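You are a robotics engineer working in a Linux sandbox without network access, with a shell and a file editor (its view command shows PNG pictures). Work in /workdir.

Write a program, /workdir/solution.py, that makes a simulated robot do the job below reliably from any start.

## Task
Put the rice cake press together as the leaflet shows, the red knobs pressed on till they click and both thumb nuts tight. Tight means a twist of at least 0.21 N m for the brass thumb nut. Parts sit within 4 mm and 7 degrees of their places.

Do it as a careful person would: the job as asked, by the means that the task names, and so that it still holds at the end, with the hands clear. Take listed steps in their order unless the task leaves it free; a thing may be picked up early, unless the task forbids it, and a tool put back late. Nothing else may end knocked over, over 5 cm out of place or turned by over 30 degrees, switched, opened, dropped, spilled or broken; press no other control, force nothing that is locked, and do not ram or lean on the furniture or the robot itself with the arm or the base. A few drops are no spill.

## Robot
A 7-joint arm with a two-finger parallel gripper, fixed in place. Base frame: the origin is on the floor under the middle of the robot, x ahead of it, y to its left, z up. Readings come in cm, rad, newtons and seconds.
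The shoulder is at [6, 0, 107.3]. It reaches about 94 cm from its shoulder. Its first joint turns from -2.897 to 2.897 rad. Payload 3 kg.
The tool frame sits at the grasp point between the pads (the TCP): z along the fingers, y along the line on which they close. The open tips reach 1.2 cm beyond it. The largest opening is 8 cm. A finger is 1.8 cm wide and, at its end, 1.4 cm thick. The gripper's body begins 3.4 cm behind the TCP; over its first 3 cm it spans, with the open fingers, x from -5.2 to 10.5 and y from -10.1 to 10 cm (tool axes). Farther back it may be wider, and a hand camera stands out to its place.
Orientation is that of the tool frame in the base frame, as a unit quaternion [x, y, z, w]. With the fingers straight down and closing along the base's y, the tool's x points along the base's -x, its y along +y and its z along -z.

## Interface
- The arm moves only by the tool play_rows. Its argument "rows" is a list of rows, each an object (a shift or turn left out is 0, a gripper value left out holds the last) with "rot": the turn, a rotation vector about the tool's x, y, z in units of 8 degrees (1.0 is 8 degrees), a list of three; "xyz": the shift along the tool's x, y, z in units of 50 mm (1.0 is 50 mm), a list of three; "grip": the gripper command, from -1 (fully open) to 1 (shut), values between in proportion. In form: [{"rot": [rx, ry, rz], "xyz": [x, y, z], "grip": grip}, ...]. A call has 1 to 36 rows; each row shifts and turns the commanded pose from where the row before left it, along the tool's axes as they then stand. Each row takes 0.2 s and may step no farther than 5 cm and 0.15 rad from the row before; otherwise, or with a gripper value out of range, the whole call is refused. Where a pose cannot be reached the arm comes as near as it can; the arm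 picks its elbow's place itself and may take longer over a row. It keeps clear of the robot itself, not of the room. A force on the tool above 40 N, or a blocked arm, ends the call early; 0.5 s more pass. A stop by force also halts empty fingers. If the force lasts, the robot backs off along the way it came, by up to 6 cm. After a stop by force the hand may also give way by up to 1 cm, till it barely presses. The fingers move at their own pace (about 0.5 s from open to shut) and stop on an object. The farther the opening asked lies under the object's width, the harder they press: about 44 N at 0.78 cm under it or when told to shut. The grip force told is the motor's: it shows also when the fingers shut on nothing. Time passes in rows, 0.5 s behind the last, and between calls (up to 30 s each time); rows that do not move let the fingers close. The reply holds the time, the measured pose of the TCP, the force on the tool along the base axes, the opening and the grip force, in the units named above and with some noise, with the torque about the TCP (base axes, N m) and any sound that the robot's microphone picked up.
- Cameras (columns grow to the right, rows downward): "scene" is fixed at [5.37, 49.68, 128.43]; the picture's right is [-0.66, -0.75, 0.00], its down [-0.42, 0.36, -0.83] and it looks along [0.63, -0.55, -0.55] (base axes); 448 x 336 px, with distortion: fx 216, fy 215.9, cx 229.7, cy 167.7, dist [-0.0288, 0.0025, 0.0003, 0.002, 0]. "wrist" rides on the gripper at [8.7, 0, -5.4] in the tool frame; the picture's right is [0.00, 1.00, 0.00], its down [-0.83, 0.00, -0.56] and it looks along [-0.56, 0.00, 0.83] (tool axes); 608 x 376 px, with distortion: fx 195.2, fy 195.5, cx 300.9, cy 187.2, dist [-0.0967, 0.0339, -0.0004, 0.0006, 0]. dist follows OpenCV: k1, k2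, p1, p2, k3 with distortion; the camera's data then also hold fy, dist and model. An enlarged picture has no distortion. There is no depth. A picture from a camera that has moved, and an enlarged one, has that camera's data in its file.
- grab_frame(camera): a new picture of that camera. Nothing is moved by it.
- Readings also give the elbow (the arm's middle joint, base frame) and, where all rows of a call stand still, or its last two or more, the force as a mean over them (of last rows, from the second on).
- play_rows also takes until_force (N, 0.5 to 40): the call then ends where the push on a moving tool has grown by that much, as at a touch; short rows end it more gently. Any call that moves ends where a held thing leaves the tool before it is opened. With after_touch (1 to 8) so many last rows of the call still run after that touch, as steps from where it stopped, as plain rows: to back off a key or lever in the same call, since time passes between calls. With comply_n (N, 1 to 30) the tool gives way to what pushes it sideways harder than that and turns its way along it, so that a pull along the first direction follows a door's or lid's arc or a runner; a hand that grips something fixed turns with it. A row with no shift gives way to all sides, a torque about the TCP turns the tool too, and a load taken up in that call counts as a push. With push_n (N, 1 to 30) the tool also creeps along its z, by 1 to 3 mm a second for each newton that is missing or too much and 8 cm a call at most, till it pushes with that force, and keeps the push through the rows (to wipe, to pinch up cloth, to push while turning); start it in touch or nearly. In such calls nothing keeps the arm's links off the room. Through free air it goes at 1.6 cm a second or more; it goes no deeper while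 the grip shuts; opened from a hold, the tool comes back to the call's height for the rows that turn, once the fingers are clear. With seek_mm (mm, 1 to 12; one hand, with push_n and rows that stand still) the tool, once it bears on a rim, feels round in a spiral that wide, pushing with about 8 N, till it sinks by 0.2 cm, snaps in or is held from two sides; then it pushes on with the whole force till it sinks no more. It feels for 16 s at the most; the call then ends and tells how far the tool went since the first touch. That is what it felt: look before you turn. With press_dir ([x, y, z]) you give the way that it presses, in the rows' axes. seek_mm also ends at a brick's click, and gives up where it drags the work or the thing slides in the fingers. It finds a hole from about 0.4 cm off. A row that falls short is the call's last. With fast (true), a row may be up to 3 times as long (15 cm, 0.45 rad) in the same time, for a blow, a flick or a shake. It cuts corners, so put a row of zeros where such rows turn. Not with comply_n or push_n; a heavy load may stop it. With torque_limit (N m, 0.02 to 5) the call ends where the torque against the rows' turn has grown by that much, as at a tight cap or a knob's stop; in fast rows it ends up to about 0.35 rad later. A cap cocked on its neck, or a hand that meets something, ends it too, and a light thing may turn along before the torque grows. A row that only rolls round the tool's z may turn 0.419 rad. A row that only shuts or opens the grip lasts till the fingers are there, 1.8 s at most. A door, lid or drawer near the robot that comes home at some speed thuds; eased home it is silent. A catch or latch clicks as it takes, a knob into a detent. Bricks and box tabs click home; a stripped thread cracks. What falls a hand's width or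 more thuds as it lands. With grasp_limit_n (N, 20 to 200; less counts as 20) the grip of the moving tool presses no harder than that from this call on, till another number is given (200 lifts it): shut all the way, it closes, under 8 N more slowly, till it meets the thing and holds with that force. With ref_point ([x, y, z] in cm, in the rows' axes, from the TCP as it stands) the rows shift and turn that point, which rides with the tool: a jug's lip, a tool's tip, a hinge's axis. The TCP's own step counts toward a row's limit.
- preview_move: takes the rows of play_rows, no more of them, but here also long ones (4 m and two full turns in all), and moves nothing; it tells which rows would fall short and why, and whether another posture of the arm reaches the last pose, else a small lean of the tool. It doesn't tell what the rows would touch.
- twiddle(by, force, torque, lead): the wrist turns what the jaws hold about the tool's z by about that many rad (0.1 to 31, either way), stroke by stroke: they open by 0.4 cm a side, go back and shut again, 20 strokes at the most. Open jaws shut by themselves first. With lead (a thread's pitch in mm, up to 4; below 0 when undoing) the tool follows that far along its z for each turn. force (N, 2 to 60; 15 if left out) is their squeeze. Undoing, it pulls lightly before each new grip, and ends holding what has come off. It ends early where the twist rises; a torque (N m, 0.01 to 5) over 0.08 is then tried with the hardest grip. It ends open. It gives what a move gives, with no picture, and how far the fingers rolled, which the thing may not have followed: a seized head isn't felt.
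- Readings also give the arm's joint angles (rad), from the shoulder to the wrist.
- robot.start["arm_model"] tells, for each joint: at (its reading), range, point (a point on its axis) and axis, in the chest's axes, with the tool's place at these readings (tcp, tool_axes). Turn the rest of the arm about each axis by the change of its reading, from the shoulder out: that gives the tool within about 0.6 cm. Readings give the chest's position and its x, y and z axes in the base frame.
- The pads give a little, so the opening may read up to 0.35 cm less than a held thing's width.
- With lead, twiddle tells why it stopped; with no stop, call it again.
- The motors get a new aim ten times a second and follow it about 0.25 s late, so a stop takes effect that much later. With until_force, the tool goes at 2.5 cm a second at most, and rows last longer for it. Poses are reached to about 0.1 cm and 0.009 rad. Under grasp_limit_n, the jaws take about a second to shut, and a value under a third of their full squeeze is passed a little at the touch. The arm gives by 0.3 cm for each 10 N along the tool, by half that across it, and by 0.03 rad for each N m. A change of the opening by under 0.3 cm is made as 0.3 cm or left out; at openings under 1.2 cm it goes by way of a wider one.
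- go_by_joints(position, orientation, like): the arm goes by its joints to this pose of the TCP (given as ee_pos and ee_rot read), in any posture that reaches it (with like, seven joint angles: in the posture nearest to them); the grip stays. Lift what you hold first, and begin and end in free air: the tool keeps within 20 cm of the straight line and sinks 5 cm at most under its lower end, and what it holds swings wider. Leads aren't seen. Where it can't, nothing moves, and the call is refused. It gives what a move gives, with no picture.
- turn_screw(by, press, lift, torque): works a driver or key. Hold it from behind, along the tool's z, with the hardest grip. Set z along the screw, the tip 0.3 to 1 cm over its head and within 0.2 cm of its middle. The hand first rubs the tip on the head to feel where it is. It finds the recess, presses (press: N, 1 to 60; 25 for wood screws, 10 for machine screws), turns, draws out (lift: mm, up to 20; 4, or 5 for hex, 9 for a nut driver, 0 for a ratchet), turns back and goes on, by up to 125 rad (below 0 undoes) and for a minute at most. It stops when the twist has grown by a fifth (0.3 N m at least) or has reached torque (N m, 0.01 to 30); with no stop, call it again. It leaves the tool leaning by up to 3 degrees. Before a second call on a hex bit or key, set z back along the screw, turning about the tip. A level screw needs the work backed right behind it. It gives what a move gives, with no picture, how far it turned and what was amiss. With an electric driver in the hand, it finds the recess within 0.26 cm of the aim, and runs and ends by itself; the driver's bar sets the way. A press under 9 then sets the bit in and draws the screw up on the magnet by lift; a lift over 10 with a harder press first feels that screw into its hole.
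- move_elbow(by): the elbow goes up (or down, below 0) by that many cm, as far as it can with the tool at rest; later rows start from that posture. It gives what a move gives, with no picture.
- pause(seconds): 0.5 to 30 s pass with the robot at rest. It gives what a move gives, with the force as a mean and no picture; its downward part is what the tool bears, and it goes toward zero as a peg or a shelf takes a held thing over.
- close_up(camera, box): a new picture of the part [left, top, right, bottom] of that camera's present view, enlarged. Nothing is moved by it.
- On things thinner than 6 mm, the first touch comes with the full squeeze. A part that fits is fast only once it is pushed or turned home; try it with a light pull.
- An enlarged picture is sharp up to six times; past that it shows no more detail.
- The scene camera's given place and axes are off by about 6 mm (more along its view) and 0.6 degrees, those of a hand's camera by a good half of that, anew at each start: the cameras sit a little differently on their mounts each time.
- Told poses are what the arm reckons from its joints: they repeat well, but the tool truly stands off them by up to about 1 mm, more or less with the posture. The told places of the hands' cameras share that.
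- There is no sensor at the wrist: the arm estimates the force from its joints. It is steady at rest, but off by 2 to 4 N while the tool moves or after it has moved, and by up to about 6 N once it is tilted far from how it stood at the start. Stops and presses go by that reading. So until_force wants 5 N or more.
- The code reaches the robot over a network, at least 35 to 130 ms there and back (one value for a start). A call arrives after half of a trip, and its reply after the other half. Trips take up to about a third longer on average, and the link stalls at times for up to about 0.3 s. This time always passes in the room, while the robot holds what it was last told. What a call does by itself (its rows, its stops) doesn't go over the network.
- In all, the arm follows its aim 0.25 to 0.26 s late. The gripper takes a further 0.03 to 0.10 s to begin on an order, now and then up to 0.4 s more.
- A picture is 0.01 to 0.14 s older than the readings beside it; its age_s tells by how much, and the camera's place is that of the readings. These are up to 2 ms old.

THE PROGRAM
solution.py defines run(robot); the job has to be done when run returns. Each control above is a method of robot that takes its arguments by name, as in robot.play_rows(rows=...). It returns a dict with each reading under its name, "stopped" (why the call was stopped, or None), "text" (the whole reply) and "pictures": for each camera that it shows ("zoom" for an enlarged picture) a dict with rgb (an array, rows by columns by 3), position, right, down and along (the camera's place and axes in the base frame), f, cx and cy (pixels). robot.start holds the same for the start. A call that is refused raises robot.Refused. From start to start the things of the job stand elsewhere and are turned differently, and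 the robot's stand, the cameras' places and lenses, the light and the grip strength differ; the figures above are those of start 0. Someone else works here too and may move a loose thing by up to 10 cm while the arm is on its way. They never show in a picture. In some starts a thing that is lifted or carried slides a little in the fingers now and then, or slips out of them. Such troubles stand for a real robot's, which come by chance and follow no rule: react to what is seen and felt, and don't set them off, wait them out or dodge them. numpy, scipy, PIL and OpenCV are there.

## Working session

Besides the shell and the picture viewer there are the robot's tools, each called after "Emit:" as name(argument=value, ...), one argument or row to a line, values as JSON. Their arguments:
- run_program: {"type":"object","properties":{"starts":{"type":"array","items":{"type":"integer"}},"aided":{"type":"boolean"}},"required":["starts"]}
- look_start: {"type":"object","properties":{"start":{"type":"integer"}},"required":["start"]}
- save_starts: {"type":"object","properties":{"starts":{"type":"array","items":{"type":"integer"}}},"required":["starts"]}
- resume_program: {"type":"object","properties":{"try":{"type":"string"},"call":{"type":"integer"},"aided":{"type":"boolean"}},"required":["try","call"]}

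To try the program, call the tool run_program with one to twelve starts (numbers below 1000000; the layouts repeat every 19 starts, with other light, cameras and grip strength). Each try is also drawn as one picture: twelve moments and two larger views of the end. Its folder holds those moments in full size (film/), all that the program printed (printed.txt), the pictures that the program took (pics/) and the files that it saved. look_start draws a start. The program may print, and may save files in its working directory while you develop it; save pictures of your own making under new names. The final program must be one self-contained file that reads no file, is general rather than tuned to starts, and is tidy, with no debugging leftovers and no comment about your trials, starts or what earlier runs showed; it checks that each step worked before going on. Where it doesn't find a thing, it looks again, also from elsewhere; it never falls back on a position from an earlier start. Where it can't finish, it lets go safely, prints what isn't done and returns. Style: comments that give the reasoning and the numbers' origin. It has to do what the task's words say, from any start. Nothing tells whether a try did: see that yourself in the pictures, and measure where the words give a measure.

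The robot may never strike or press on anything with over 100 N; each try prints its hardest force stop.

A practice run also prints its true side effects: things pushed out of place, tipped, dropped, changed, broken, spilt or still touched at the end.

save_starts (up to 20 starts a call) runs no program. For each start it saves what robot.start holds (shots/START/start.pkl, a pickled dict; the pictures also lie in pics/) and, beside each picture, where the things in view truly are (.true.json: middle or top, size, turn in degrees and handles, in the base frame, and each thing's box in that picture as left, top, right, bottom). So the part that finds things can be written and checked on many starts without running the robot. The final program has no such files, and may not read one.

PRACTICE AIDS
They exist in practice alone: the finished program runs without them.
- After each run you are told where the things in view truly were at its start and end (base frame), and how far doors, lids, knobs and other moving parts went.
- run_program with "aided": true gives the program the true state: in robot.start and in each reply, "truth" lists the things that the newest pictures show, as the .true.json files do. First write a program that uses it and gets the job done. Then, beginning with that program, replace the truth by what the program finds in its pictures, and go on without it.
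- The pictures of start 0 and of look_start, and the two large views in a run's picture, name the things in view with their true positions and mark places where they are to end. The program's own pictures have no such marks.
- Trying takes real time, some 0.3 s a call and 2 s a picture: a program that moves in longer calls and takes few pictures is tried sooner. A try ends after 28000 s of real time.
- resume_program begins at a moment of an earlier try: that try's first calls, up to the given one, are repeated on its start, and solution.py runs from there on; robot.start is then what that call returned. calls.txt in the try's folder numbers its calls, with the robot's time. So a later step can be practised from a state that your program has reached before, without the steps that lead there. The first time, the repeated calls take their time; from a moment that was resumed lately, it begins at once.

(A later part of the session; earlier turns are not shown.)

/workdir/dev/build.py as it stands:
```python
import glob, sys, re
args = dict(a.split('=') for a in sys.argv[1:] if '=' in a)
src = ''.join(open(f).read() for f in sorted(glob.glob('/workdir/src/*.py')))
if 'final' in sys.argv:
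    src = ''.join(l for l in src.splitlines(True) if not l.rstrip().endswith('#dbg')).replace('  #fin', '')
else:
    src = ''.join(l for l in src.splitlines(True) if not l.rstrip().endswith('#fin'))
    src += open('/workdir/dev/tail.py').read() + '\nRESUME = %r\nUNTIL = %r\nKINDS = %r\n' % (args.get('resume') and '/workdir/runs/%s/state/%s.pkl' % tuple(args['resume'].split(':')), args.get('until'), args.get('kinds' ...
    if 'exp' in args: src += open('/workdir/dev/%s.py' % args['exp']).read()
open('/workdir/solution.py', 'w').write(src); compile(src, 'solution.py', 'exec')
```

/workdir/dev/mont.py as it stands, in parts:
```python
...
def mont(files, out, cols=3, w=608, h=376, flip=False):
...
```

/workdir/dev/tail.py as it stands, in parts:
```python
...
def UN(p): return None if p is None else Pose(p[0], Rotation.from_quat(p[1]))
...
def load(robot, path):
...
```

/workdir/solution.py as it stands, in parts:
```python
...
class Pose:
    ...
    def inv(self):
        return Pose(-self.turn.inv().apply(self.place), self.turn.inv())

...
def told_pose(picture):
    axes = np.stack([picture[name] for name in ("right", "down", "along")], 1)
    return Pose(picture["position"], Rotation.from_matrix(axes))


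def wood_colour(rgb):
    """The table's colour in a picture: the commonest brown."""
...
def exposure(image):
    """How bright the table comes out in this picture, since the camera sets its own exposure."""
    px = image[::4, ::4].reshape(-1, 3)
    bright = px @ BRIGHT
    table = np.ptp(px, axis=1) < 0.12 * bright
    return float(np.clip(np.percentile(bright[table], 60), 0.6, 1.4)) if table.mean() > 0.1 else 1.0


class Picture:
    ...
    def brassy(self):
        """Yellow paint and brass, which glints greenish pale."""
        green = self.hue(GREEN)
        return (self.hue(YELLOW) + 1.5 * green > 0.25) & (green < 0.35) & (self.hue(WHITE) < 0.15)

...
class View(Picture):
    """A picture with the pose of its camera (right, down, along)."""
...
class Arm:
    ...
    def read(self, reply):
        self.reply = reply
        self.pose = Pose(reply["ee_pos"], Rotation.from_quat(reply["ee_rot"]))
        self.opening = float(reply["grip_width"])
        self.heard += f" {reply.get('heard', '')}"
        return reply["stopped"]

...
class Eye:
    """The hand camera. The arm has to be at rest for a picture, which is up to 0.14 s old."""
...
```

View /workdir/runs/070_start67/film.png

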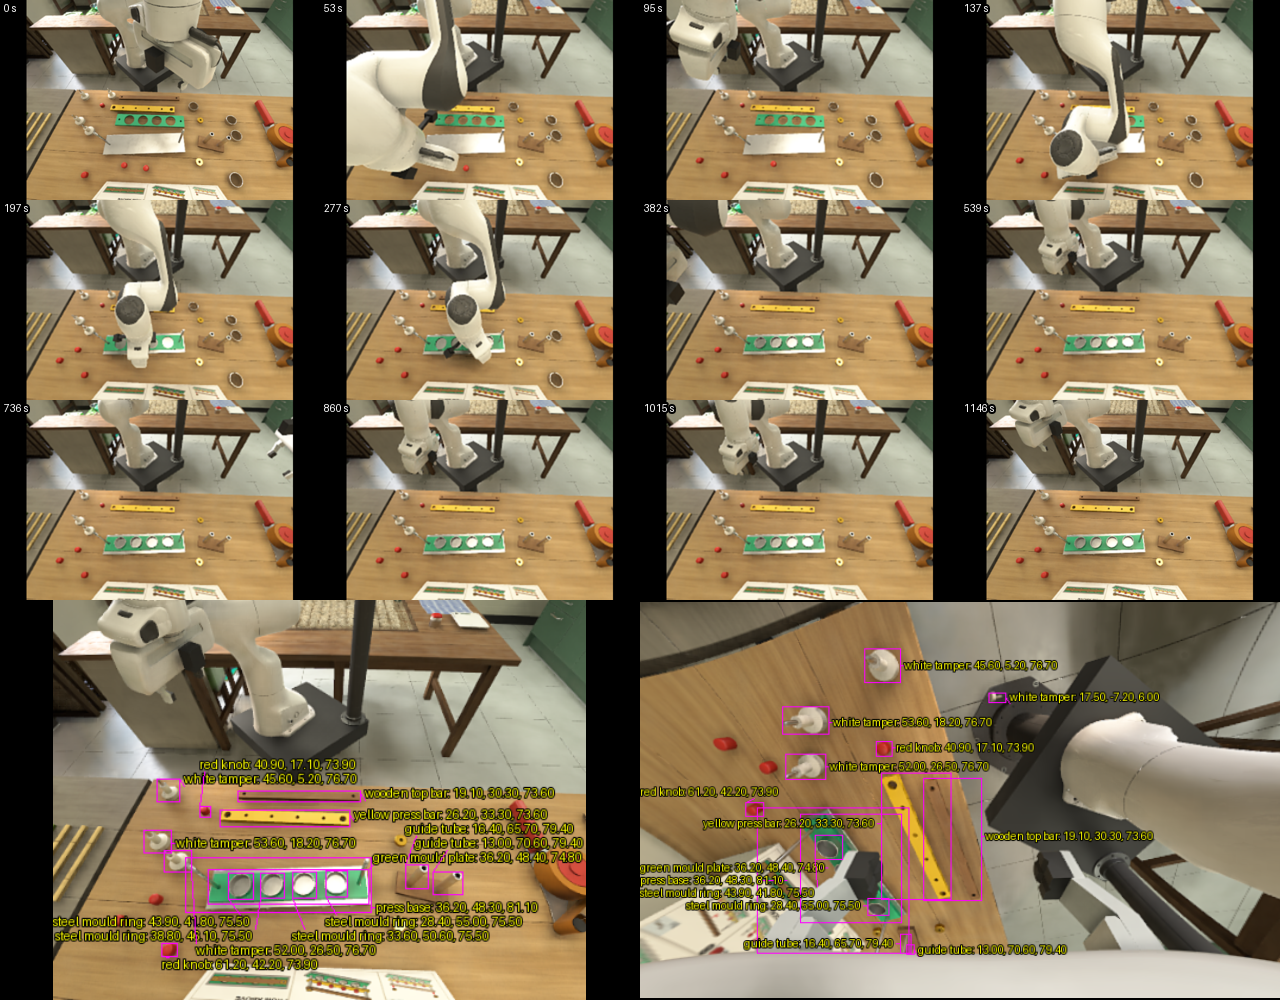

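```bash
cd /workdir; awk '{print substr($0,1,200)}' runs/070_start67/calls.txt | sed -n '1,3p;175,260p'
```

```text
1 5.6 s play_rows
2 5.7 s close_up
3 7.5 s play_rows
175 308.1 s play_rows
176 309.1 s play_rows
177 310.8 s play_rows
178 312.2 s play_rows
179 312.3 s close_up
180 313.8 s play_rows
181 318.2 s play_rows
182 318.3 s close_up
183 321.6 s play_rows
184 321.7 s close_up
185 322.8 s play_rows
186 324.6 s play_rows
187 326.0 s play_rows
188 326.1 s close_up
189 327.2 s play_rows
190 335.2 s play_rows
191 339.4 s play_rows
192 339.5 s close_up
193 339.7 s close_up
194 343.6 s play_rows
195 343.7 s close_up
196 345.2 s play_rows
197 346.2 s play_rows
198 348.6 s play_rows
199 349.6 s play_rows
200 351.2 s play_rows
201 352.7 s play_rows
202 352.8 s close_up
203 354.2 s play_rows
204 359.6 s play_rows
205 359.7 s close_up
206 362.6 s play_rows
207 362.7 s close_up
208 363.7 s play_rows
209 367.5 s play_rows
210 368.6 s play_rows
211 370.0 s play_rows
212 370.1 s close_up
213 371.1 s play_rows
214 372.4 s play_rows
215 373.8 s play_rows
216 376.2 s play_rows
217 378.4 s go_by_joints
218 382.3 s play_rows
219 382.4 s close_up
220 384.8 s play_rows
221 384.9 s close_up
222 387.4 s play_rows
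223 387.5 s close_up
224 389.5 s play_rows
225 389.6 s close_up
226 391.4 s play_rows
227 391.5 s close_up
228 406.8 s play_rows
229 406.9 s close_up
230 409.6 s play_rows
231 409.7 s close_up
232 411.7 s play_rows
233 411.8 s close_up
234 413.3 s play_rows
235 413.4 s close_up
236 431.4 s play_rows
237 432.4 s move_elbow
238 434.4 s play_rows
239 436.8 s go_by_joints
240 440.9 s play_rows
241 441.8 s move_elbow
242 443.8 s play_rows
243 446.5 s go_by_joints
244 450.6 s play_rows
245 451.5 s move_elbow
246 452.7 s play_rows
247 454.1 s play_rows
248 455.9 s play_rows
249 458.4 s go_by_joints
250 460.7 s play_rows
251 460.8 s close_up
252 463.2 s play_rows
253 463.3 s close_up
254 465.8 s play_rows
255 465.9 s close_up
256 468.3 s play_rows
257 468.4 s close_up
258 470.2 s play_rows
259 470.4 s close_up
260 483.9 s play_rows
```

View /workdir/runs/070_start73/film.png

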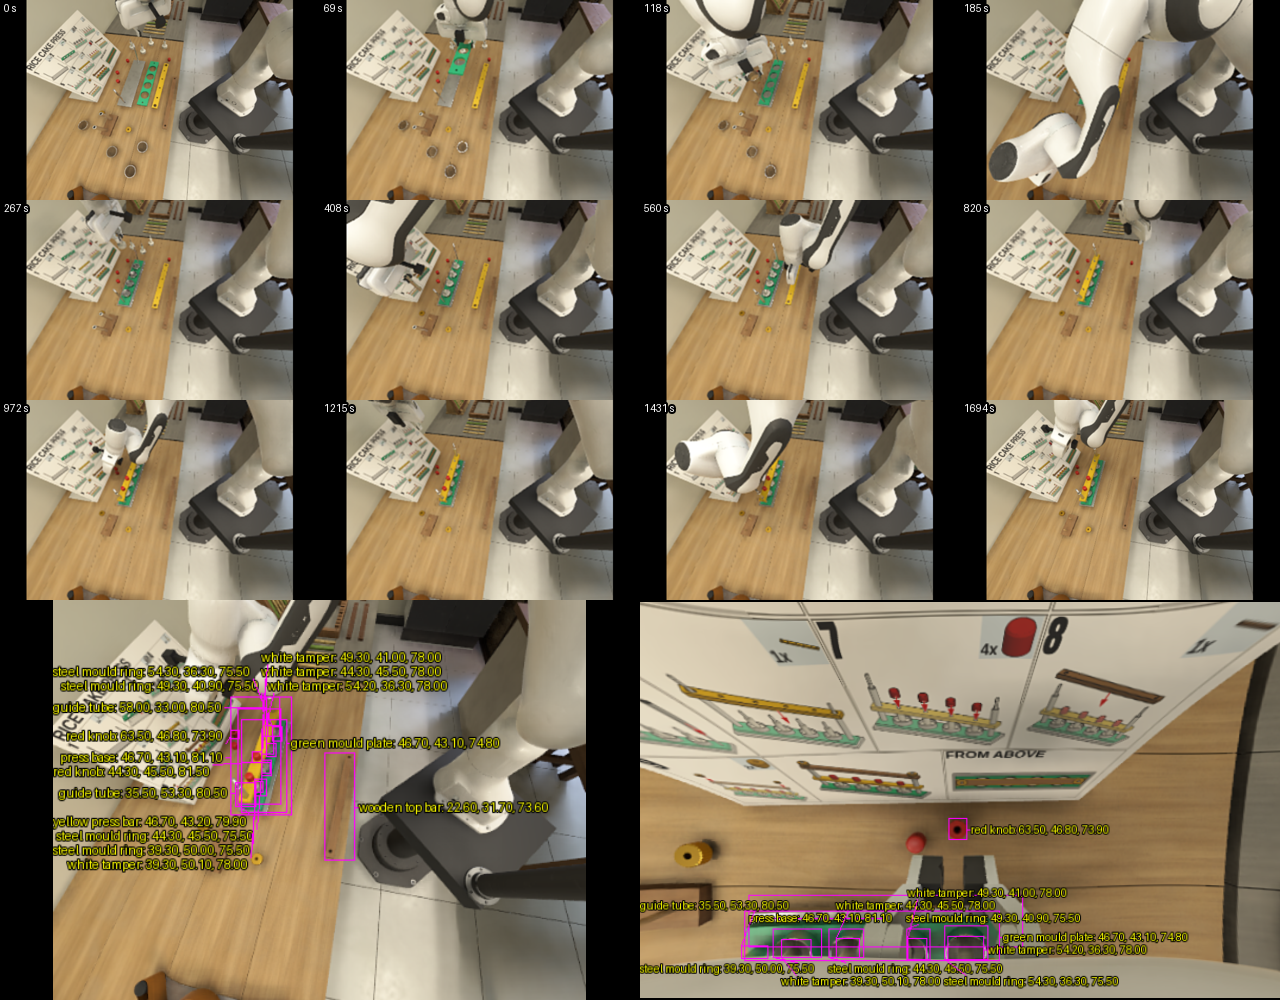

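View /workdir/runs/070_start77/film.png

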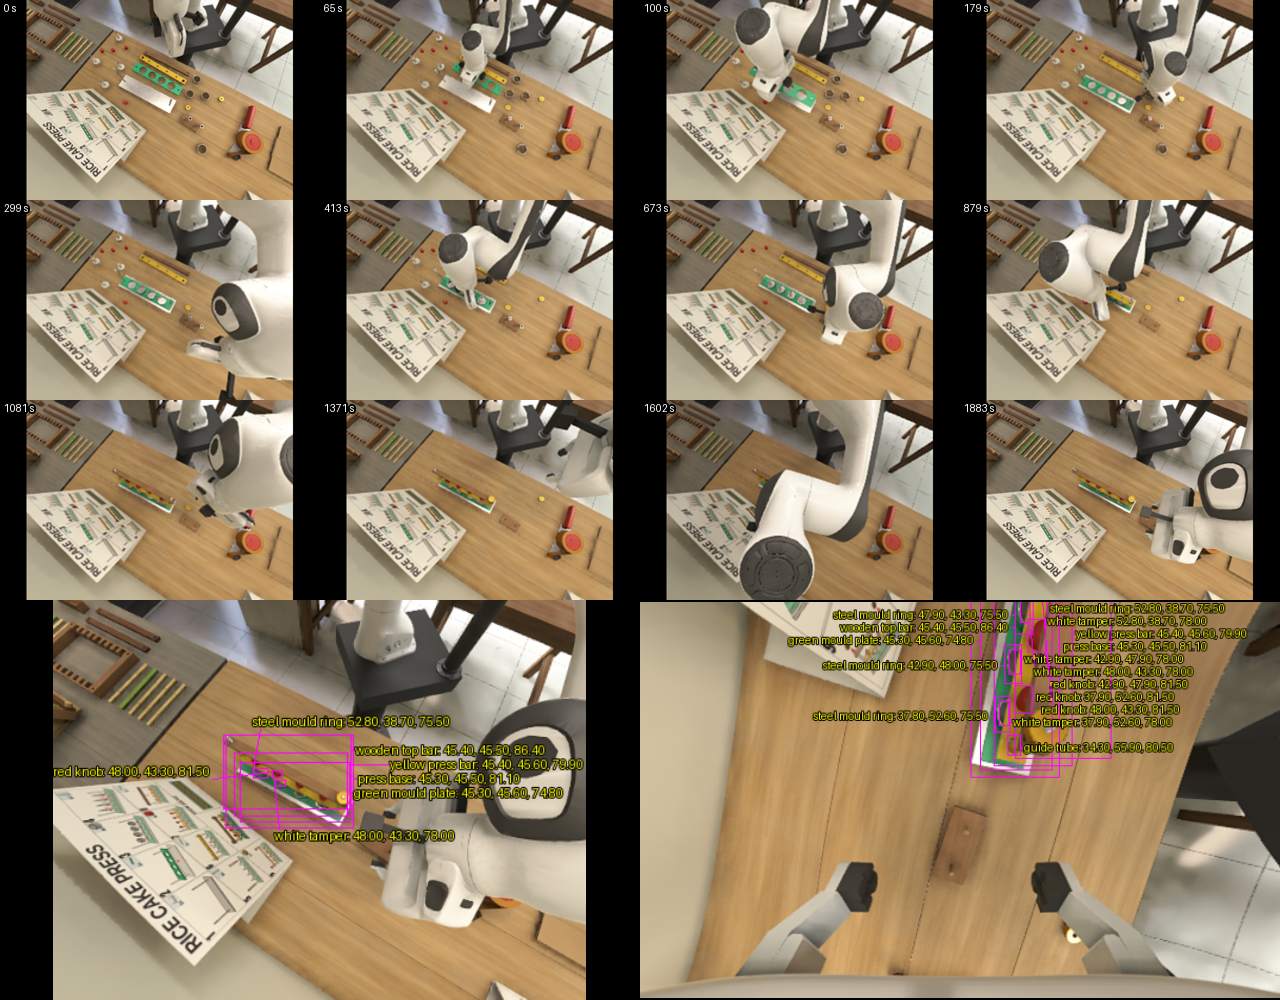

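```bash
cd /workdir; cat src/45_find.py; sed -n 1,80p src/20_view.py
```

```text
# ---------------------------------------------------------------- finding things

def slab_guesses(plan, kind):
    """Poses at which a flat part may lie in a plan taken at about the height of its top."""
    length, width = SLABS[kind][:2]
    if kind == "top bar":
        return top_bar_guesses(plan)
    if kind == "plate":
        mask = plan.closed(plan.coloured("green"), 0.6)
    elif kind == "press bar":
        mask = plan.opened(plan.closed(plan.brassy(), 0.3), 0.6)
    else:
        mask = plan.opened(plan.neutral(), 2.5)
    return [standing(at_height(middle, TABLE), yaw) for middle, yaw, a, b, area in plan.patches(mask)
            if abs(a - length) < 5 and abs(b - width) < 0.4 * width and area > 0.6 * length * width]


def top_bar_guesses(plan):
    """Its wood is much like the table's, so it is known by two dark holes with a redder strip between."""
    bright = plan.around(plan.bright, 0, 0.25)
    dark = 1 - bright / (cv2.erode(bright, plan.kernel(0.7, 0.9)) + 0.02)
    red = np.clip(plan.hue(RED), -0.2, 0.3)
    holes = plan.peaks(dark * (plan.around(plan.wood(), 0.7, 0.9) > 0.5), 0.5, 1.0)
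    guesses = []
    for (a, _), (b, _) in itertools.combinations(holes, 2):
        if abs(flat_distance(a, b) - 2 * POST_X[1]) < 0.7:
            across = heading(bearing(b - a) + 90)
            left, strip, right = (plan.sample(red, np.linspace(a, b, 30) + y * across) for y in (-2.2, 0, 2.2))
            contrast = np.percentile(strip - np.minimum(left, right), 20)
            if contrast > 0.025:
                guesses.append(standing(at_height((a + b) / 2, TABLE), bearing(b - a)))
    return guesses


def best_fit(views, kind, guesses, least):
    """The pose of a flat part, from the guess that its edges bear out best, or None."""
    fits = [fit([view for view in views if view.holds(guess.place)], kind, guess, (0, 1, 5),
                shifts_in(guess.axis(0), guess.axis(1), 1.5, 0.25), 0.25, (0.5, 0.25, 0.12)) for guess in guesses]
    pose, support = max(fits, key=lambda found: found[1], default=(None, 0.0))
    log("slab", kind, [round(f[1], 2) for f in fits])  #dbg
    return pose if support > least else None


def find_table(plan):
    """The outline of the wooden top, which the things on it may cut into several patches."""
    outlines = cv2.findContours(plan.opened(plan.wood(), 2.0), cv2.RETR_EXTERNAL, cv2.CHAIN_APPROX_SIMPLE)[0]
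    large = [outline for outline in outlines if cv2.contourArea(outline) * plan.step ** 2 > 150]
    return (plan.corner[:2] + cv2.convexHull(np.vstack(large))[:, 0] * plan.step).astype(np.float32)


def depth_in(outline, place):
    return cv2.pointPolygonTest(outline, (float(place[0]), float(place[1])), True)


def find_leaflet(plan, base, table):
    """The foot of the white sheet that stands on the table, as a pose with y toward its back, and its width."""
    on_base = (np.abs(base.inv().apply(plan.points)[..., :2]) < np.array(SLABS["base"][:2]) / 2 + 0.7).all(-1)
    table_cells = ((table - plan.corner[:2]) / plan.step).astype(np.int32)
    on_table = cv2.fillConvexPoly(np.zeros(on_base.shape, np.uint8), table_cells, 1)
    printed = plan.seen & ~plan.wood() & ~on_base & (on_table > 0) & (plan.around(plan.neutral(), 0, 4.0) > 0.2)
    paper = plan.opened(ndimage.binary_fill_holes(printed), 2.6)
    outlines = cv2.findContours(paper, cv2.RETR_EXTERNAL, cv2.CHAIN_APPROX_NONE)[0]
    outline = max(outlines, key=cv2.contourArea, default=None)
    if outline is None or cv2.contourArea(outline) * plan.step ** 2 < 100:
        return None
    points = np.array([plan.point(*cell) for cell in outline[:, 0]])
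    # The foot is the straight stretch of the outline that lies foremost.
    backs = [heading(base.yaw + 90 + turn) for turn in np.arange(-50, 50, 0.5)]
    back = max(backs, key=lambda back: (points @ back < (points @ back).min() + 0.5).sum())
    foot = points[points @ back < (points @ back).min() + 0.7]
    along = foot @ np.cross(back, UP)
    # Rounding the mask took 1 cm off each end; what is short of the sheet's 41 cm may lie on either side.
    width = np.ptp(along) + 2.0
    middle = (foot[along.argmin()] + foot[along.argmax()]) / 2
    middle += back * (np.median(foot @ back) - middle @ back)
    return standing(at_height(middle, TABLE), bearing(back) - 90), max(width, 82.0 - width)


def find_strange(plan, known):
    """Places where the table is not bare, other than next to the `known` points."""
    places = plan.points[::5, ::5][plan.opened(plan.seen & ~plan.wood(), 0.4)[::5, ::5] > 0]
    return places[cKDTree(known[:, :2]).query(places[:, :2])[0] > 3.0]


def find_clutter(plan, strange, table):
    """Points on the tape dispenser, which is under 8 cm high: large red patches and what is joined to them."""
    outlines = cv2.findContours(plan.opened(plan.hue(RED) > 0.35, 0.8), cv2.RETR_EXTERNAL, cv2.CHAIN_APPROX_NONE)[0]
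    places = red = np.array([plan.point(*cell) for outline in outlines for cell in outline[::12, 0]
                             if cv2.contourArea(outline) * plan.step ** 2 > 25]).reshape(-1, 3)
    strange = strange[[depth_in(table, place) > 1.0 for place in strange]][::2]
    for _ in range(6):
        places = np.vstack([red, strange[cKDTree(places).query(strange)[0] < 4.5]])
    return np.array([at_height(place, TABLE + z) for place in places for z in (2.0, 5.0, 8.0)]).reshape(-1, 3)


def ring_score(plan):
    # The wall mirrors the table; only the rim shows, as a thin pale circle round a dark floor.
    white = plan.image @ WHITE
    rim = cv2.morphologyEx(white, cv2.MORPH_TOPHAT, plan.kernel(0, 0.35))
    circle = plan.around(np.clip(rim / 0.12, 0, 1), 2.3 - 0.1, 2.3 + 0.1)
    return circle * (plan.around(white, 0, 1.7) < 0.2)


def tamper_score(plan):
    white = plan.neutral() & (plan.bright > 0.8)
    inside, outside = plan.around(white, 0.6, 2.0), plan.around(white, 2.5, 3.1)
    return (inside - outside) * (plan.around(plan.bright, 0.6, 2.0) > 1.15 * plan.around(plan.bright, 2.5, 3.1))


def tube_score(plan):
    # The mouth is a pale ring round a dark bore.
    pale = np.clip(plan.image @ WHITE / 0.25, 0, 1) * (plan.hue(GREEN) < 0.45)
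    bore = plan.around(plan.bright, 0, 0.3) / (plan.around(plan.bright, 0.55, 0.75) + 0.02)
    steel = plan.around(plan.brassy(), 0.55, 1.0) < 0.4
    return (plan.around(pale, 0.55, 0.75) - 0.7 * plan.around(pale, 1.1, 1.5)) * (bore < 0.5) * steel


def knob_score(plan):
    red = plan.coloured("red")
    return plan.around(red, 0, 1.1) - 2 * plan.around(red, 1.9, 2.5) - plan.around(plan.neutral(), 1.9, 2.5) / 2


def nut_score(plan):
    brass = plan.brassy()
    return plan.around(brass, 0.6, 1.4) - 2 * plan.around(brass, 2.0, 2.5)


# round parts: how many there are, their score, and the height of what it looks for
ROUND = {"ring": (4, ring_score, 2.4), "tamper": (4, tamper_score, 1.3), "tube": (2, tube_score, 10.5),
         "knob": (4, knob_score, 1.0), "nut": (2, nut_score, 1.2)}


def find_round(view, kind, foot, middle, half, possible):
    """The upright round parts of a kind that a view shows at `possible` places, as (place, score)."""
    _, score, height = ROUND[kind]
    above = view.place[2] - foot - height
    step = float(np.clip(above / view.focal[0], 0.06, 0.13))
    plan = Plan([view], middle, foot + height, half, step)
    whole = plan.around(plan.seen, 0, 2.5 if kind in ("ring", "tamper") else 1.5) > 0.97
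    for place, value in plan.peaks(score(plan) * whole, 0.4, 2.0):
        if possible(place):
            # Colours alone mislead: a nut that mirrors a lamp looks like a tube's mouth, but for its edges.
            place = at_height(place, foot)
            pose, support = fit([view], kind, standing(place), (0, 1), shifts_in(X, Y, 0.5, 0.1), 0.1, (0.2, 0.1))
            if support + 0.4 * value > 0.84:
                yield (place if kind in ("ring", "tube") else pose.place), support


# ---------------------------------------------------------------- pictures

# Colour mixes that are zero on the table's wood in light or shade, once a picture is divided by
# the wood's colour. Being linear, they keep an edge where it is under blur.
WHITE = np.array([-1.0, 0.0, 1.0], np.float32)
GREEN = np.array([-1.0, 1.0, 0.0], np.float32)
RED = -GREEN
YELLOW = np.array([0.5, 0.5, -1.0], np.float32)
BRIGHT = np.array([1.0, 1.0, 1.0], np.float32) / 3
ANY = np.zeros(3, np.float32)               # stands for a change of any colour, either way
COLOURS = {"base": "pale", "plate": "green", "ring": "pale", "tamper": "pale", "tube": "pale", "press bar": "yellow",
           "knob": "red", "top bar": "brown", "nut": "yellow", "holder": "brown"}
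PALM_EDGE = (2.6, 0.0, -3.2)                # in the tool frame, with 2 mm to spare


def sample(image, pixels):
    pixels = np.clip(pixels, -9, 9999).astype(np.float32)
    return cv2.remap(image, pixels[..., 0], pixels[..., 1], cv2.INTER_LINEAR, borderMode=cv2.BORDER_REPLICATE)


def told_pose(picture):
    axes = np.stack([picture[name] for name in ("right", "down", "along")], 1)
    return Pose(picture["position"], Rotation.from_matrix(axes))


def wood_colour(rgb):
    """The table's colour in a picture: the commonest brown."""
    px = cv2.blur(np.asarray(rgb, np.float32), (3, 3))[::3, ::3].reshape(-1, 3) + 1.0
    hue = np.log(px[:, :2] / px[:, 1:])
    brown = (hue[:, 0] > 0.12) & (hue[:, 0] < 0.6) & (hue[:, 1] > 0.22) & (hue[:, 1] < 0.85) & (px[:, 1] > 40)
    if brown.sum() < 200:
        return np.array([160.0, 120.0, 76.0], np.float32)
    px, hue = px[brown], hue[brown]
    middle = np.median(hue, axis=0)
    for _ in range(4):
        near = np.linalg.norm(hue - middle, axis=1) < 0.06
        if near.any():
            middle = hue[near].mean(axis=0)
    return np.median(px[near] if near.any() else px, axis=0).astype(np.float32)


def exposure(image):
    """How bright the table comes out in this picture, since the camera sets its own exposure."""
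    px = image[::4, ::4].reshape(-1, 3)
    bright = px @ BRIGHT
    table = np.ptp(px, axis=1) < 0.12 * bright
    return float(np.clip(np.percentile(bright[table], 60), 0.6, 1.4)) if table.mean() > 0.1 else 1.0


class Picture:
    """An `image` that is scaled by the table's colour."""

    @property
    def bright(self):
        return self.image @ BRIGHT

    def hue(self, mix):
        """How much of a colour each place has, whatever its light."""
        return (self.image @ mix) / (self.bright + 0.1)

    def neutral(self):
        """White plastic, paper and bare steel."""
        return (self.hue(WHITE) > 0.24) & (np.abs(self.hue(GREEN) - 0.15) < 0.2)

    def brassy(self):
        """Yellow paint and brass, which glints greenish pale."""
        green = self.hue(GREEN)
        return (self.hue(YELLOW) + 1.5 * green > 0.25) & (green < 0.35) & (self.hue(WHITE) < 0.15)

    def coloured(self, colour):
        """Where the picture has one of the parts' `COLOURS`."""
        if colour == "brown":               # a little redder than the table, so it is given by degrees
            return np.clip(self.hue(RED) / 0.12, 0, 1) * ~self.coloured("red")
        if colour in ("red", "green"):
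            return self.hue(RED) > 0.6 if colour == "red" else self.hue(GREEN) > 0.45
        return self.brassy() if colour == "yellow" else self.neutral()
```

```bash
cd /workdir; cat src/47_fallen.py; sed -n 110,195p src/20_view.py; ls runs/070_start77/pics | wc -l; ls runs/070_start77/pics | tail -3; grep -n "twiddle" runs/070_start77/calls.txt
```

```text
# ---------------------------------------------------------------- parts that have fallen

def turned_outline(kind, eye):
    """The edges of a round part that show from any side: outlines, and sharp corners that face the eye."""
    section = np.array(SECTIONS[kind])
    runs = np.roll(section, -1, axis=0) - section
    normals = runs[:, ::-1] * [1, -1] / np.linalg.norm(runs, axis=1, keepdims=True)
    edges = []
    for (radius, z), before, after, run in zip(section, np.roll(normals, 1, axis=0), normals, runs):
        if radius > 0 and before[0] * after[1] > before[1] * after[0]:
            circle = rim(radius, z)
            sight = eye - circle[:, 0]
            sight = np.stack([(sight * circle[:, 2]).sum(1), sight[:, 2]], 1)
            first, second = sight @ before > 0, sight @ after > 0
            edges.append(circle[(first != second) | (first & (before @ after < 0.5))])
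        if after[0] > 0.99:
            edges.append(flanks(radius, z + 0.1, z + run[1] - 0.1, eye))
    edges = np.vstack(edges)
    # Each line of sight is followed for 6 cm through a map of the section, with cells of 0.2 mm.
    solid = cv2.fillPoly(np.zeros((600, 150), np.uint8), [(50 * section + [0, 25]).astype(np.int32)], 1)
    solid = cv2.erode(solid, np.ones((5, 5)))
    sight = eye - edges[:, 0]
    sight /= np.linalg.norm(sight, axis=1, keepdims=True)
    rays = edges[:, :1] + np.arange(0.1, 6.0, 0.1)[:, None] * sight[:, None]
    cells = np.stack([np.hypot(rays[..., 0], rays[..., 1]), rays[..., 2] + 0.5], -1) * 50
    return edges[~sample(solid, cells).any(1)]


def box_outline(kind, eye):
    """The edges of a flat part that show from any side."""
    *size, holes = SLABS[kind]
    half, middle, axes = np.array(size) / 2, size[2] / 2 * UP, np.eye(3)
    edges = []
    for (along, i, j), a, b in itertools.product(((0, 1, 2), (1, 2, 0), (2, 0, 1)), (-1, 1), (-1, 1)):
        if a * (eye - middle)[i] > half[i] or b * (eye - middle)[j] > half[j]:
            out = a * axes[i] + b * axes[j]
            centre, run = middle + half * out, half * axes[along]
            edges.append(straight(centre - run, centre + run, out, spacing=0.6 if along == 0 else 0.25))
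    return np.vstack(edges + [rim(radius, size[2] * (eye[2] > 0), x=x) for x, radius in holes])


def edge_ways(image):
    """The edges in a picture, as vectors at twice their angle, so that light-to-dark and dark-to-light add up."""
    image = cv2.GaussianBlur(image, (0, 0), 0.8)
    dx, dy = (np.atleast_3d(cv2.Sobel(image, cv2.CV_32F, *order, scale=1 / 8)) for order in ((1, 0), (0, 1)))
    xx, yy, xy = ((a * b).sum(2, keepdims=True) for a, b in ((dx, dx), (dy, dy), (dx, dy)))
    return np.dstack([xx - yy, 2 * xy]) / (xx + yy + 0.06 ** 2)         # soft shadows change by less than 0.06 a pixel


def edge_field(view, kind, grain):
    """The edges on and round all that has a part's colour, blurred by 2 mm."""
    colour = cv2.GaussianBlur(view.coloured(COLOURS[kind]).astype(np.float32), (0, 0), 0.08 / grain)
    near = np.clip(4 * cv2.GaussianBlur(colour, (0, 0), 0.13 / grain), 0.2, 1.0)[..., None]
    ways = edge_ways(view.image) * near
    if kind == "nut":                       # its knurls would drown its outline
        ways = 0.2 * ways + edge_ways(colour)
    return cv2.GaussianBlur(ways, (0, 0), 0.22 / grain)


def ways_to_lie(kind, yaw):
    """Turns of a part so close together that its far end moves by about 8 mm from one to the next."""
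    if kind in SLABS:
        angles = itertools.product(yaw + np.arange(-6, 7, 2), np.arange(-28, 29, 4), (-20, 0, 20, 90))
        return Rotation.from_euler("ZYX", list(angles), degrees=True)
    step = min(np.degrees(0.8 / np.linalg.norm(SHELLS[kind] - height_of(kind) / 2 * UP, axis=1).max()), 20.0)
    leans = [lean for lean in np.linspace(0, 180, 2 * int(90 / step) + 1) if lean < 91 or kind not in REVERSIBLE]
    angles = [(around, lean) for lean in leans
              for around in np.linspace(0, 360, 1 + int(360 * np.sin(np.radians(lean)) / step), endpoint=False)]
    return Rotation.from_euler("ZY", angles, degrees=True)


def hole_shown(views, knob):
    """How well the views agree that a knob has its dark hole at its foot; its outline is alike either way up."""
    rings = np.array([rim(radius, 0.0)[:, 0] for radius in (0.1, 0.2, 0.6, 0.7)])
    agree = 0.0
    for view, (end, hollow) in itertools.product(views, ((knob, 1), (turned_over("knob", knob), -1))):
        sight = end.place - view.place
        red = view.colours(end.apply(rings))[..., 0]
        squarely = max(sight @ end.axis(2) / np.linalg.norm(sight), 0.0) ** 2
        agree += hollow * squarely * (0.8 - red[:2].mean() / red[2:].mean())
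    return agree


def find_fallen(views, kind, floor, others):
    """The pose of a part that lies anyhow within 3 cm of the pose `floor` and up to 4 cm over it, and its support.

    A bar lies about along the floor's x. The `others` of its kind are passed over.
    """
    fields = [edge_field(view, kind, view.grain(floor.place)) for view in views]
    ticks = np.arange(-3.0, 3.1, 0.4)
    shifts = np.array(list(itertools.product(ticks, ticks, np.arange(-2.0, 2.1, 0.5))), np.float32)
    tries = []
    for turn in ways_to_lie(kind, floor.yaw):
        pose = Pose(floor.place, turn)
        pose = pose.shifted(at_height(floor.place - middle_of(kind, pose), 2.0 - turn.apply(SHELLS[kind])[:, 2].min()))
        score = np.zeros(len(shifts))
        for view, field in zip(views, fields):
            trace = Trace(view, "fallen " + kind, pose)
            some = slice(None, None, len(trace.points) // 50 + 1)
            points, pixels, (x, y) = pose.apply(trace.points[some])[:, None], trace.pixels[some], trace.across[some].T
            if len(points) > 10:
                slopes = (view.project(points + np.eye(3)) - view.project(points - np.eye(3))).astype(np.float32) / 2
                found = sample(field, pixels[:, None].astype(np.float32) + shifts @ slopes)
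                score += ((x * x - y * y) @ found[..., 0] + 2 * x * y @ found[..., 1]) / len(points)
        for other in others:
            apart = np.linalg.norm(middle_of(kind, pose) + shifts - middle_of(kind, other.pose), axis=1)
            score[apart < 0.7 * width_of(kind)] = 0
        tries.append((score.max(), pose.shifted(shifts[score.argmax()])))

    def refined(pose):
        free = range(6 if kind in SLABS else 5)
        pose, support = fit(views, "fallen " + kind, pose, free, reaches=(0.45, 0.3, 0.15, 0.1, 0.1))
        apart = [np.linalg.norm(middle_of(kind, pose) - middle_of(kind, other.pose)) for other in others]
        return pose, support * (min(apart, default=np.inf) > 1.0)

    fits = [refined(pose) for _, pose in sorted(tries, key=lambda found: -found[0])[:12]]
    if kind not in SLABS:                   # most parts land as they stood, and steel shows little of its wall then
        for z in (0.0, SLABS["holder"][2]):
            pose, _ = fit(views, kind, floor.shifted(z * UP), (0, 1), shifts_in(X, Y, 3.0, 0.15), 0.15, (0.3, 0.15))
            fits.append(refined(pose))
    for _ in range(2):                      # a glint may pass for an edge; so the fit is also begun beside it
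        pose, support = max(fits, key=lambda found: found[1])
        fits += [refined(pose.shifted(by)) for by in 0.5 * np.vstack([np.eye(3), -np.eye(3)])]
    pose, support = max(fits, key=lambda found: found[1])
    if kind in REVERSIBLE:
        return pose if pose.axis(2)[2] > 0 else turned_over(kind, pose), support
    return max((pose, support), refined(turned_over(kind, pose)),
               key=lambda found: found[1] + (hole_shown(views, found[0]) / 2 if kind == "knob" else 0.0))


def strips(plan, field, kind):
    """The places and yaws at which a bar covers more of a field than lies beside it, with their scores."""
    length, width = SLABS[kind][:2]
    ticks = np.arange(-int(length / 2 / plan.step) - 5, int(length / 2 / plan.step) + 6) * plan.step
    cells = np.stack([*np.meshgrid(ticks, ticks), np.zeros((len(ticks),) * 2)], -1)
    scores = []
    for yaw in range(0, 180, 3):
        along, across = np.abs(cells @ heading(yaw)) - length / 2, np.abs(cells @ heading(yaw + 90)) - width / 2
        on, beside = (along < 0) & (across < 0), (along < 0) & (np.abs(across - 1.0) < 0.7)
        kernel = on / on.sum() - beside / beside.sum()
        scores.append(cv2.filter2D(field.astype(np.float32), -1, kernel.astype(np.float32)))
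    for place, score in plan.peaks(np.max(scores, axis=0), 0.2, 8.0):
        yield standing(at_height(place, TABLE), 3 * np.argmax([plan.sample(each, [place]) for each in scores])), score


def suspects(room, views, kind):
    """Poses on the table near which something of a part's colour lies that is none of the known things,
    each with a score of up to 1."""
    found = []
    for view in views:
        plan = Plan([view], view.place, TABLE + 1.5, 45.0, 0.25 if kind in SLABS else 0.15)

        def cells(points):
            """Where points show in the plan."""
            sight = points - view.place
            hits = view.place + sight * (plan.corner[2] - view.place[2]) / sight[:, 2:]
            return np.rint((hits - plan.corner)[:, :2] / plan.step).astype(np.int32)

        free = np.zeros(plan.seen.shape, np.uint8)
        cv2.fillConvexPoly(free, cells(np.insert(room.table, 2, TABLE, axis=1)), 1)
        if room.leaflet is not None:
            cv2.fillConvexPoly(free, cv2.convexHull(cells(room.leaflet_edges())), 0)
        known = [thing.points() for thing in room.things if COLOURS[thing.kind] == COLOURS[kind]]
        for cell in cells(np.vstack([room.clutter, *known])):
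            cv2.circle(free, cell.tolist(), 1, 0, -1)
        field = plan.coloured(COLOURS[kind]) * cv2.erode(free, plan.kernel(0, 0.9)) * plan.seen
        if kind in SLABS:
            sights = strips(plan, field, kind)
        else:
            # How far the part reaches from its middle, and the least area (cm2) that it shows in the open
            radius, area = {"ring": (2.7, 3.0), "tamper": (3.5, 10.0), "tube": (5.0, 10.0)}.get(kind, (1.5, 3.0))
            field = field if kind == "ring" else plan.opened(field, 0.2)
            shown = plan.around(field, 0, radius) * np.pi * radius ** 2 / area
            sights = [(standing(at_height(place, TABLE)), min(score, 1.0))
                      for place, score in plan.peaks(shown, 0.2, radius + 1)]
        # Of several sights of one thing, the fullest and steepest places it best.
        found += [(pose, score - flat_distance(pose.place, view.place) / 200) for pose, score in sights
                  if room.leaflet_gap(pose.place) > 0 and flat_distance(pose.place, SHOULDER) < 95]
    kept = []
    for pose, score in sorted(found, key=lambda sight: -sight[1]):
        if all(flat_distance(pose.place, other.place) > 3.5 for other, _ in kept):
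            kept.append((pose, score))
    return kept
                          y * k + 2 * p2 * x * y + p1 * (r2 + 2 * y * y)], -1)
        return self.centre + self.focal * s

    def grain(self, points):
        """The size of a pixel at these points."""
        return ((points - self.place) @ self.camera.axis(2)) / self.focal[0]

    def holds(self, points, margin=2.0):
        """Which points lie within the picture's frame, and short of the palm, which fills its lower end."""
        uv, slopes = self.project(points), self.slopes(points)
        size = np.array(self.image.shape[1::-1])
        palm = np.inf if self.tool is None else self.slopes(self.tool.apply(PALM_EDGE))[1]
        return ((uv > margin) & (uv < size - 1 - margin) & (np.abs(slopes) < 2.0)).all(-1) & (slopes[..., 1] < palm)

    def shows(self, points):
        """Which points lie in the picture and above the part of it that the fingers take up."""
        seen = self.holds(points)
        return seen if self.tool is None else seen & (self.slopes(points)[..., 1] < 0.24)

    def colours(self, points):
        """The picture's colours at a two-dimensional array of points."""
        return sample(self.image, self.project(points))


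class Plan(Picture):
    """A level plane as seen from straight above, each place from the view most nearly over it."""

    def __init__(self, views, middle, z, half, step):
        self.step = step
        self.corner = at_height(middle, z) - [half, half, 0.0]
        ticks = np.arange(0.0, 2 * half + step / 2, step, dtype=np.float32)
        self.points = self.corner + np.stack([*np.meshgrid(ticks, ticks), np.zeros((len(ticks),) * 2)], -1)
        self.image = np.ones(self.points.shape, np.float32)
        self.slant = np.full(self.points.shape[:2], np.inf)
        for view in views:
            slant = np.linalg.norm(self.points[..., :2] - view.place[:2], axis=-1) / (view.place[2] - z)
            better = view.shows(self.points) & (slant < self.slant)
            self.image[better] = view.colours(self.points)[better]
            self.slant[better] = slant[better]
        self.seen = np.isfinite(self.slant)

    def point(self, col, row):
        return self.corner + [col * self.step, row * self.step, 0.0]

    def sample(self, field, points):
        cells = (np.asarray(points)[..., :2] - self.corner[:2]) / self.step
        return ndimage.map_coordinates(field.astype(np.float32), [cells[..., 1], cells[..., 0]], order=1)

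    def kernel(self, inner, outer):
        n = int(outer / self.step) + 1
        r = np.hypot(*np.mgrid[-n:n + 1, -n:n + 1]) * self.step
        return ((r >= inner) & (r <= outer)).astype(np.uint8)

    def around(self, field, inner, outer):
        """The mean of a field over a ring about each place."""
        kernel = self.kernel(inner, outer).astype(np.float32)
        return cv2.filter2D(field.astype(np.float32), -1, kernel / kernel.sum())

    def opened(self, mask, radius):
        return cv2.morphologyEx(mask.astype(np.uint8), cv2.MORPH_OPEN, self.kernel(0, radius))

    def closed(self, mask, radius):
        return cv2.morphologyEx(mask.astype(np.uint8), cv2.MORPH_CLOSE, self.kernel(0, radius))

    def peaks(self, score, least, apart):
        """Places and scores of the local maxima; a flat top counts by its middle."""
        score = np.where(self.seen, score, 0).astype(np.float32)
        size = 2 * int(apart / self.step) + 1
        top = (score > least) & (score > cv2.dilate(score, np.ones((size, size), np.uint8)) - 0.02)
        count, labels, _, middles = cv2.connectedComponentsWithStats(top.astype(np.uint8))
        found = sorted(((float(score[labels == i].max()), *middles[i]) for i in range(1, count)), reverse=True)
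        kept = []
        for value, col, row in found:
            if all(flat_distance(self.point(col, row), p) > apart for p, _ in kept):
                kept.append((self.point(col, row), value))
        return kept

    def patches(self, mask):
        """Middle, yaw, length, width and area of each patch of a mask."""
        for outline in cv2.findContours(mask.astype(np.uint8), cv2.RETR_EXTERNAL, cv2.CHAIN_APPROX_SIMPLE)[0]:
            (col, row), (a, b), yaw = cv2.minAreaRect(outline)
            yield (self.point(col, row), yaw if a > b else yaw + 90, (max(a, b) + 1) * self.step,
                   (min(a, b) + 1) * self.step, cv2.contourArea(outline) * self.step ** 2)

    def wood(self):
        return self.seen & (np.abs(self.hue(WHITE)) < 0.22) & (np.abs(self.hue(GREEN)) < 0.22)
714
997_zoom.png
999_zoom.json
999_zoom.png
624:624 1170.1 s twiddle
626:626 1231.5 s twiddle
629:629 1268.2 s twiddle
```

```bash
cd /workdir; sed -n '630,720p' runs/070_start77/calls.txt | awk '{printf "%s:%s:%s ", $1,$2,substr($4,1,5)}'; echo; ls runs/070_start77/pics | grep png | sort -n | awk -F_ '$1>630 && $1<730' | tr '\n' ' '; cat dev/mont.py
```

```text
630:1268.3:close 631:1269.4:play_ 632:1270.4:play_ 633:1271.4:play_ 634:1272.4:play_ 635:1273.7:play_ 636:1274.9:play_ 637:1276.1:play_ 638:1277.4:play_ 639:1278.6:play_ 640:1279.8:play_ 641:1281.0:play_ 642:1282.3:play_ 643:1283.5:play_ 644:1284.7:play_ 645:1286.5:play_ 646:1288.0:play_ 647:1289.2:play_ 648:1290.4:play_ 649:1291.8:play_ 650:1293.3:play_ 651:1294.7:play_ 652:1296.1:play_ 653:1301.8:play_ 654:1301.9:close 655:1303.7:play_ 656:1303.8:close 657:1306.1:play_ 658:1306.2:close 659:1308.7:play_ 660:1308.8:close 661:1311.2:play_ 662:1311.4:close 663:1318.6:play_ 664:1318.7:close 665:1321.2:play_ 666:1321.3:close 667:1323.4:play_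 668:1323.5:close 669:1325.0:play_ 670:1325.1:close 671:1331.1:play_ 672:1332.5:play_ 673:1335.5:play_ 674:1335.7:close 675:1337.7:play_ 676:1337.8:close 677:1340.3:play_ 678:1340.4:close 679:1342.9:play_ 680:1343.0:close 681:1345.4:play_ 682:1345.6:close 683:1352.6:play_ 684:1352.7:close 685:1354.4:play_ 686:1354.5:close 687:1356.4:play_ 688:1356.5:close 689:1358.0:play_ 690:1358.1:close 691:1364.1:play_ 692:1365.5:play_ 693:1368.5:play_ 694:1368.7:close 695:1370.9:play_ 696:1371.0:close 697:1373.5:play_ 698:1373.6:close 699:1376.1:play_ 700:1376.2:close 701:1378.6:play_ 702:1378.8:close 703:1383.0:play_ 704:1385.5:go_by 705:1390.5:play_ 706:1390.6:close 707:1392.3:play_ 708:1392.5:close 709:1394.5:play_ 710:1394.7:close 711:1396.1:play_ 712:1396.2:close 713:1404.2:play_ 714:1405.6:play_ 715:1408.7:play_ 716:1408.8:close 717:1410.6:play_ 718:1410.8:close 719:1413.0:play_ 720:1413.1:close 
631_zoom.png 632_zoom.png 634_zoom.png 640_zoom.png 644_zoom.png 649_zoom.png 653_zoom.png 655_zoom.png 660_zoom.png 663_zoom.png 664_zoom.png 666_zoom.png 675_zoom.png 676_zoom.png 679_zoom.png 681_zoom.png 685_zoom.png 710_zoom.png 712_zoom.png 714_zoom.png 716_zoom.png 718_zoom.png 720_zoom.png 722_zoom.png 724_zoom.png 726_zoom.png import sys, numpy as np, cv2
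def mont(files, out, cols=3, w=608, h=376, flip=False):
    ims=[]
    for f in files:
        a=cv2.imread(f) if isinstance(f,str) else f
        if flip: a=a[::-1,::-1]
        s=min(w/a.shape[1],h/a.shape[0]); a=cv2.resize(a,None,fx=s,fy=s,interpolation=cv2.INTER_AREA if s<1 else cv2.INTER_CUBIC)
        c=np.zeros((h,w,3),np.uint8); c[:a.shape[0],:a.shape[1]]=a[:h,:w]
        if isinstance(f,str): cv2.putText(c,f.split('/')[-1][:-4][:30],(3,14),0,.45,(0,255,255),1)
        ims.append(c)
    while len(ims)%cols: ims.append(ims[0]*0)
    cv2.imwrite(out,np.vstack([np.hstack(ims[i:i+cols]) for i in range(0,len(ims),cols)]))
if __name__=='__main__':
    cols=int(sys.argv[2]); sc=float(sys.argv[3]); mont(sys.argv[4:],sys.argv[1],cols,int(608*sc),int(376*sc))
```

```bash
cd /workdir; ls runs/070_start77/pics | grep png | sort -n | awk -F_ '$1>=710 && $1<800' | tr '\n' ' '; P=runs/070_start77/pics; python3 dev/mont.py v/m.png 3 0.8 $P/7{10,12,14,16,18,20,22,24,26}_zoom.png; cat $P/710_zoom.json | head -c 600
```

```text
710_zoom.png 712_zoom.png 714_zoom.png 716_zoom.png 718_zoom.png 720_zoom.png 722_zoom.png 724_zoom.png 726_zoom.png 730_zoom.png 732_zoom.png 734_zoom.png 736_zoom.png 738_zoom.png 740_zoom.png 742_zoom.png 744_zoom.png 746_zoom.png 750_zoom.png 753_zoom.png 755_zoom.png 757_zoom.png 759_zoom.png 763_zoom.png 765_zoom.png 767_zoom.png 769_zoom.png 773_zoom.png 775_zoom.png 777_zoom.png 779_zoom.png 781_zoom.png 783_zoom.png 785_zoom.png 787_zoom.png 789_zoom.png 793_zoom.png 795_zoom.png 798_zoom.png {"position": [6.73, 63.85, 115.14], "right": [-0.7136, -0.7005, -0.0038], "down": [-0.6895, 0.7014, 0.1803], "along": [-0.1236, 0.1313, -0.9836], "f": 291.4, "cx": 299.4, "cy": 286.1, "age_s": 0.098}
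```

View /workdir/v/m.png

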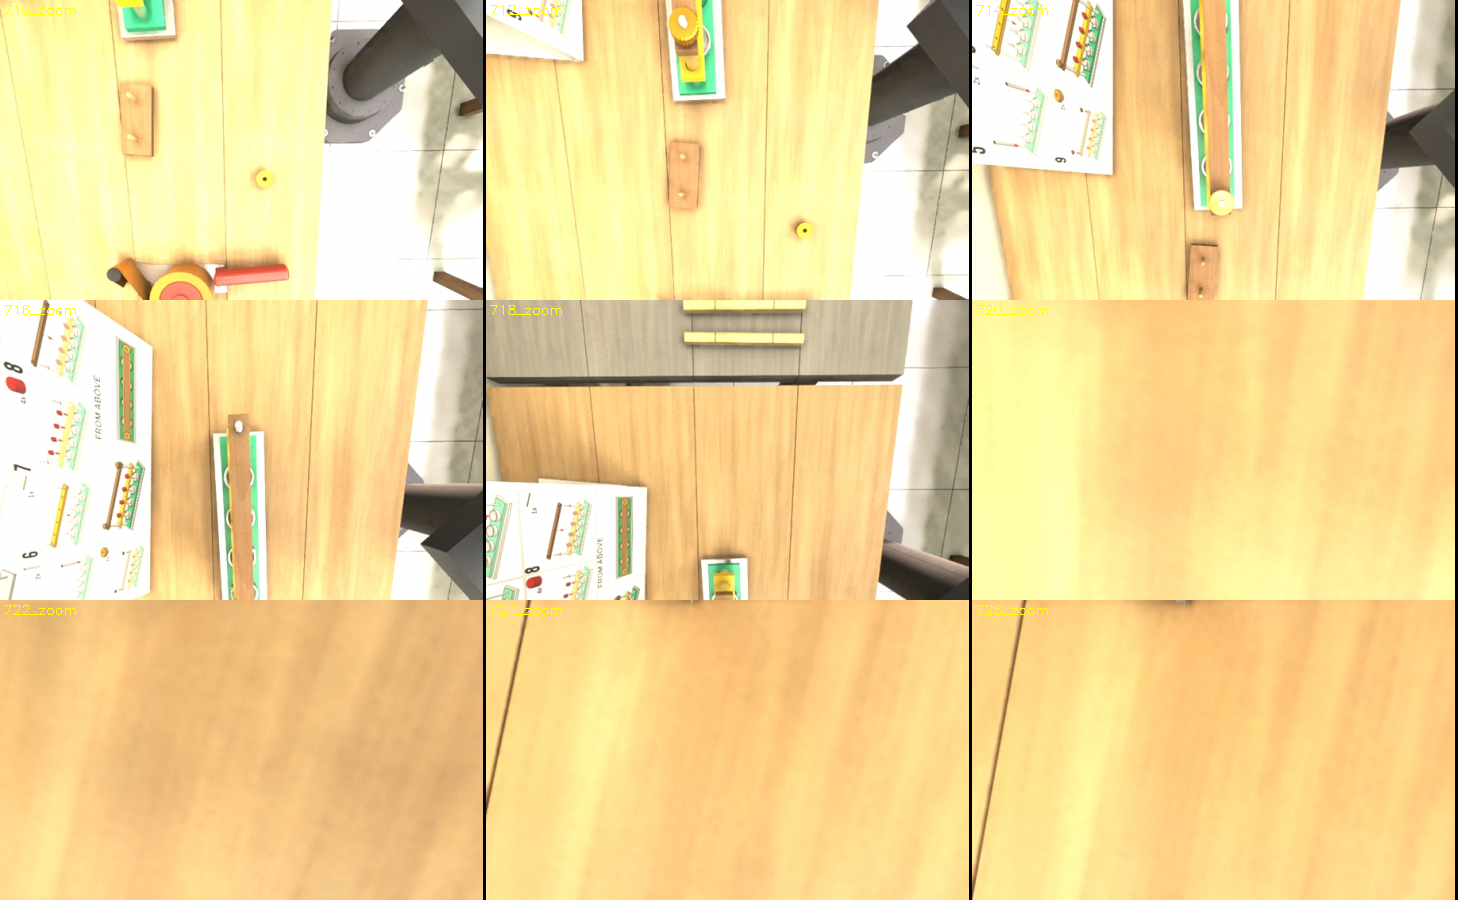

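```bash
cd /workdir; ls runs/070_start77/pics | sort -n | head -8; python3 dev/build.py; cat > dev/pl.py <<'E'
import sys,glob,re,os,pickle,json
exec(open('/workdir/solution.py').read())
os.chdir('/tmp')
def pic(path):
    d=json.load(open(path[:-4]+'.json')); d['rgb']=cv2.imread(path)[...,::-1].copy(); return d
def vw(path,wood):
    p=pic(path); cam=told_pose(p); return View(p,cam,wood,cam*Eye.TOLD.inv())
def un(d):
    v=View.__new__(View); v.__dict__.update(d); v.image=v.image.astype(np.float32)/80; v.camera=UN(d['camera']); v.tool=UN(d['tool']); return v
E
cat > dev/t77.py <<'E'
exec(open('/workdir/dev/pl.py').read())
P='/workdir/runs/070_start77/pics/'
f=sorted(glob.glob(P+'*wrist.png')); print(f)
wood=wood_colour(pic(f[0])['rgb']); print(wood)
ims=[]
for n in (710,712):
    p=pic(P+'%d_zoom.png'%n); a=p['rgb']; v=vw(P+'%d_zoom.png'%n,wood)
    print(a.shape,(a[...,0]>=250).mean(),(a[...,1]>=250).mean(), a[200,50],a[200,250],a[100,350], exposure(a.astype(np.float32)/wood))
    ims+= [a[...,::-1].copy(), np.dstack([v.brassy()*255]*3).astype(np.uint8)]
    if n==710: print(a[224,318:346:2])
sys.path.insert(0,'/workdir/dev'); from mont import mont
mont(ims,'/workdir/v/m.png',2)
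E
python3 dev/t77.py
```

```text
000_scene.json
000_scene.png
000_wrist.json
000_wrist.png
003_zoom.json
003_zoom.png
005_zoom.json
005_zoom.png
['/workdir/runs/070_start77/pics/000_wrist.png']
[241.33 191.11 125.89]
(378, 608, 3) 0.7949039264828739 0.7179015246449457 [253 252 177] [255 254 198] [255 255 182] 1.0
[[255 215 144]
 [252 202 132]
 [244 211 108]
 [255 255 122]
 [255 255 123]
 [255 254 120]
 [255 255 129]
 [105  80  10]
 [103  75  10]
 [255 241 120]
 [255 254 114]
 [255 255 110]
 [255 255 112]
 [250 241 130]]
(378, 608, 3) 0.8248181216931217 0.46125295878585354 [254 243 152] [232 181 112] [254 244 160] 1.0881564617156982
```

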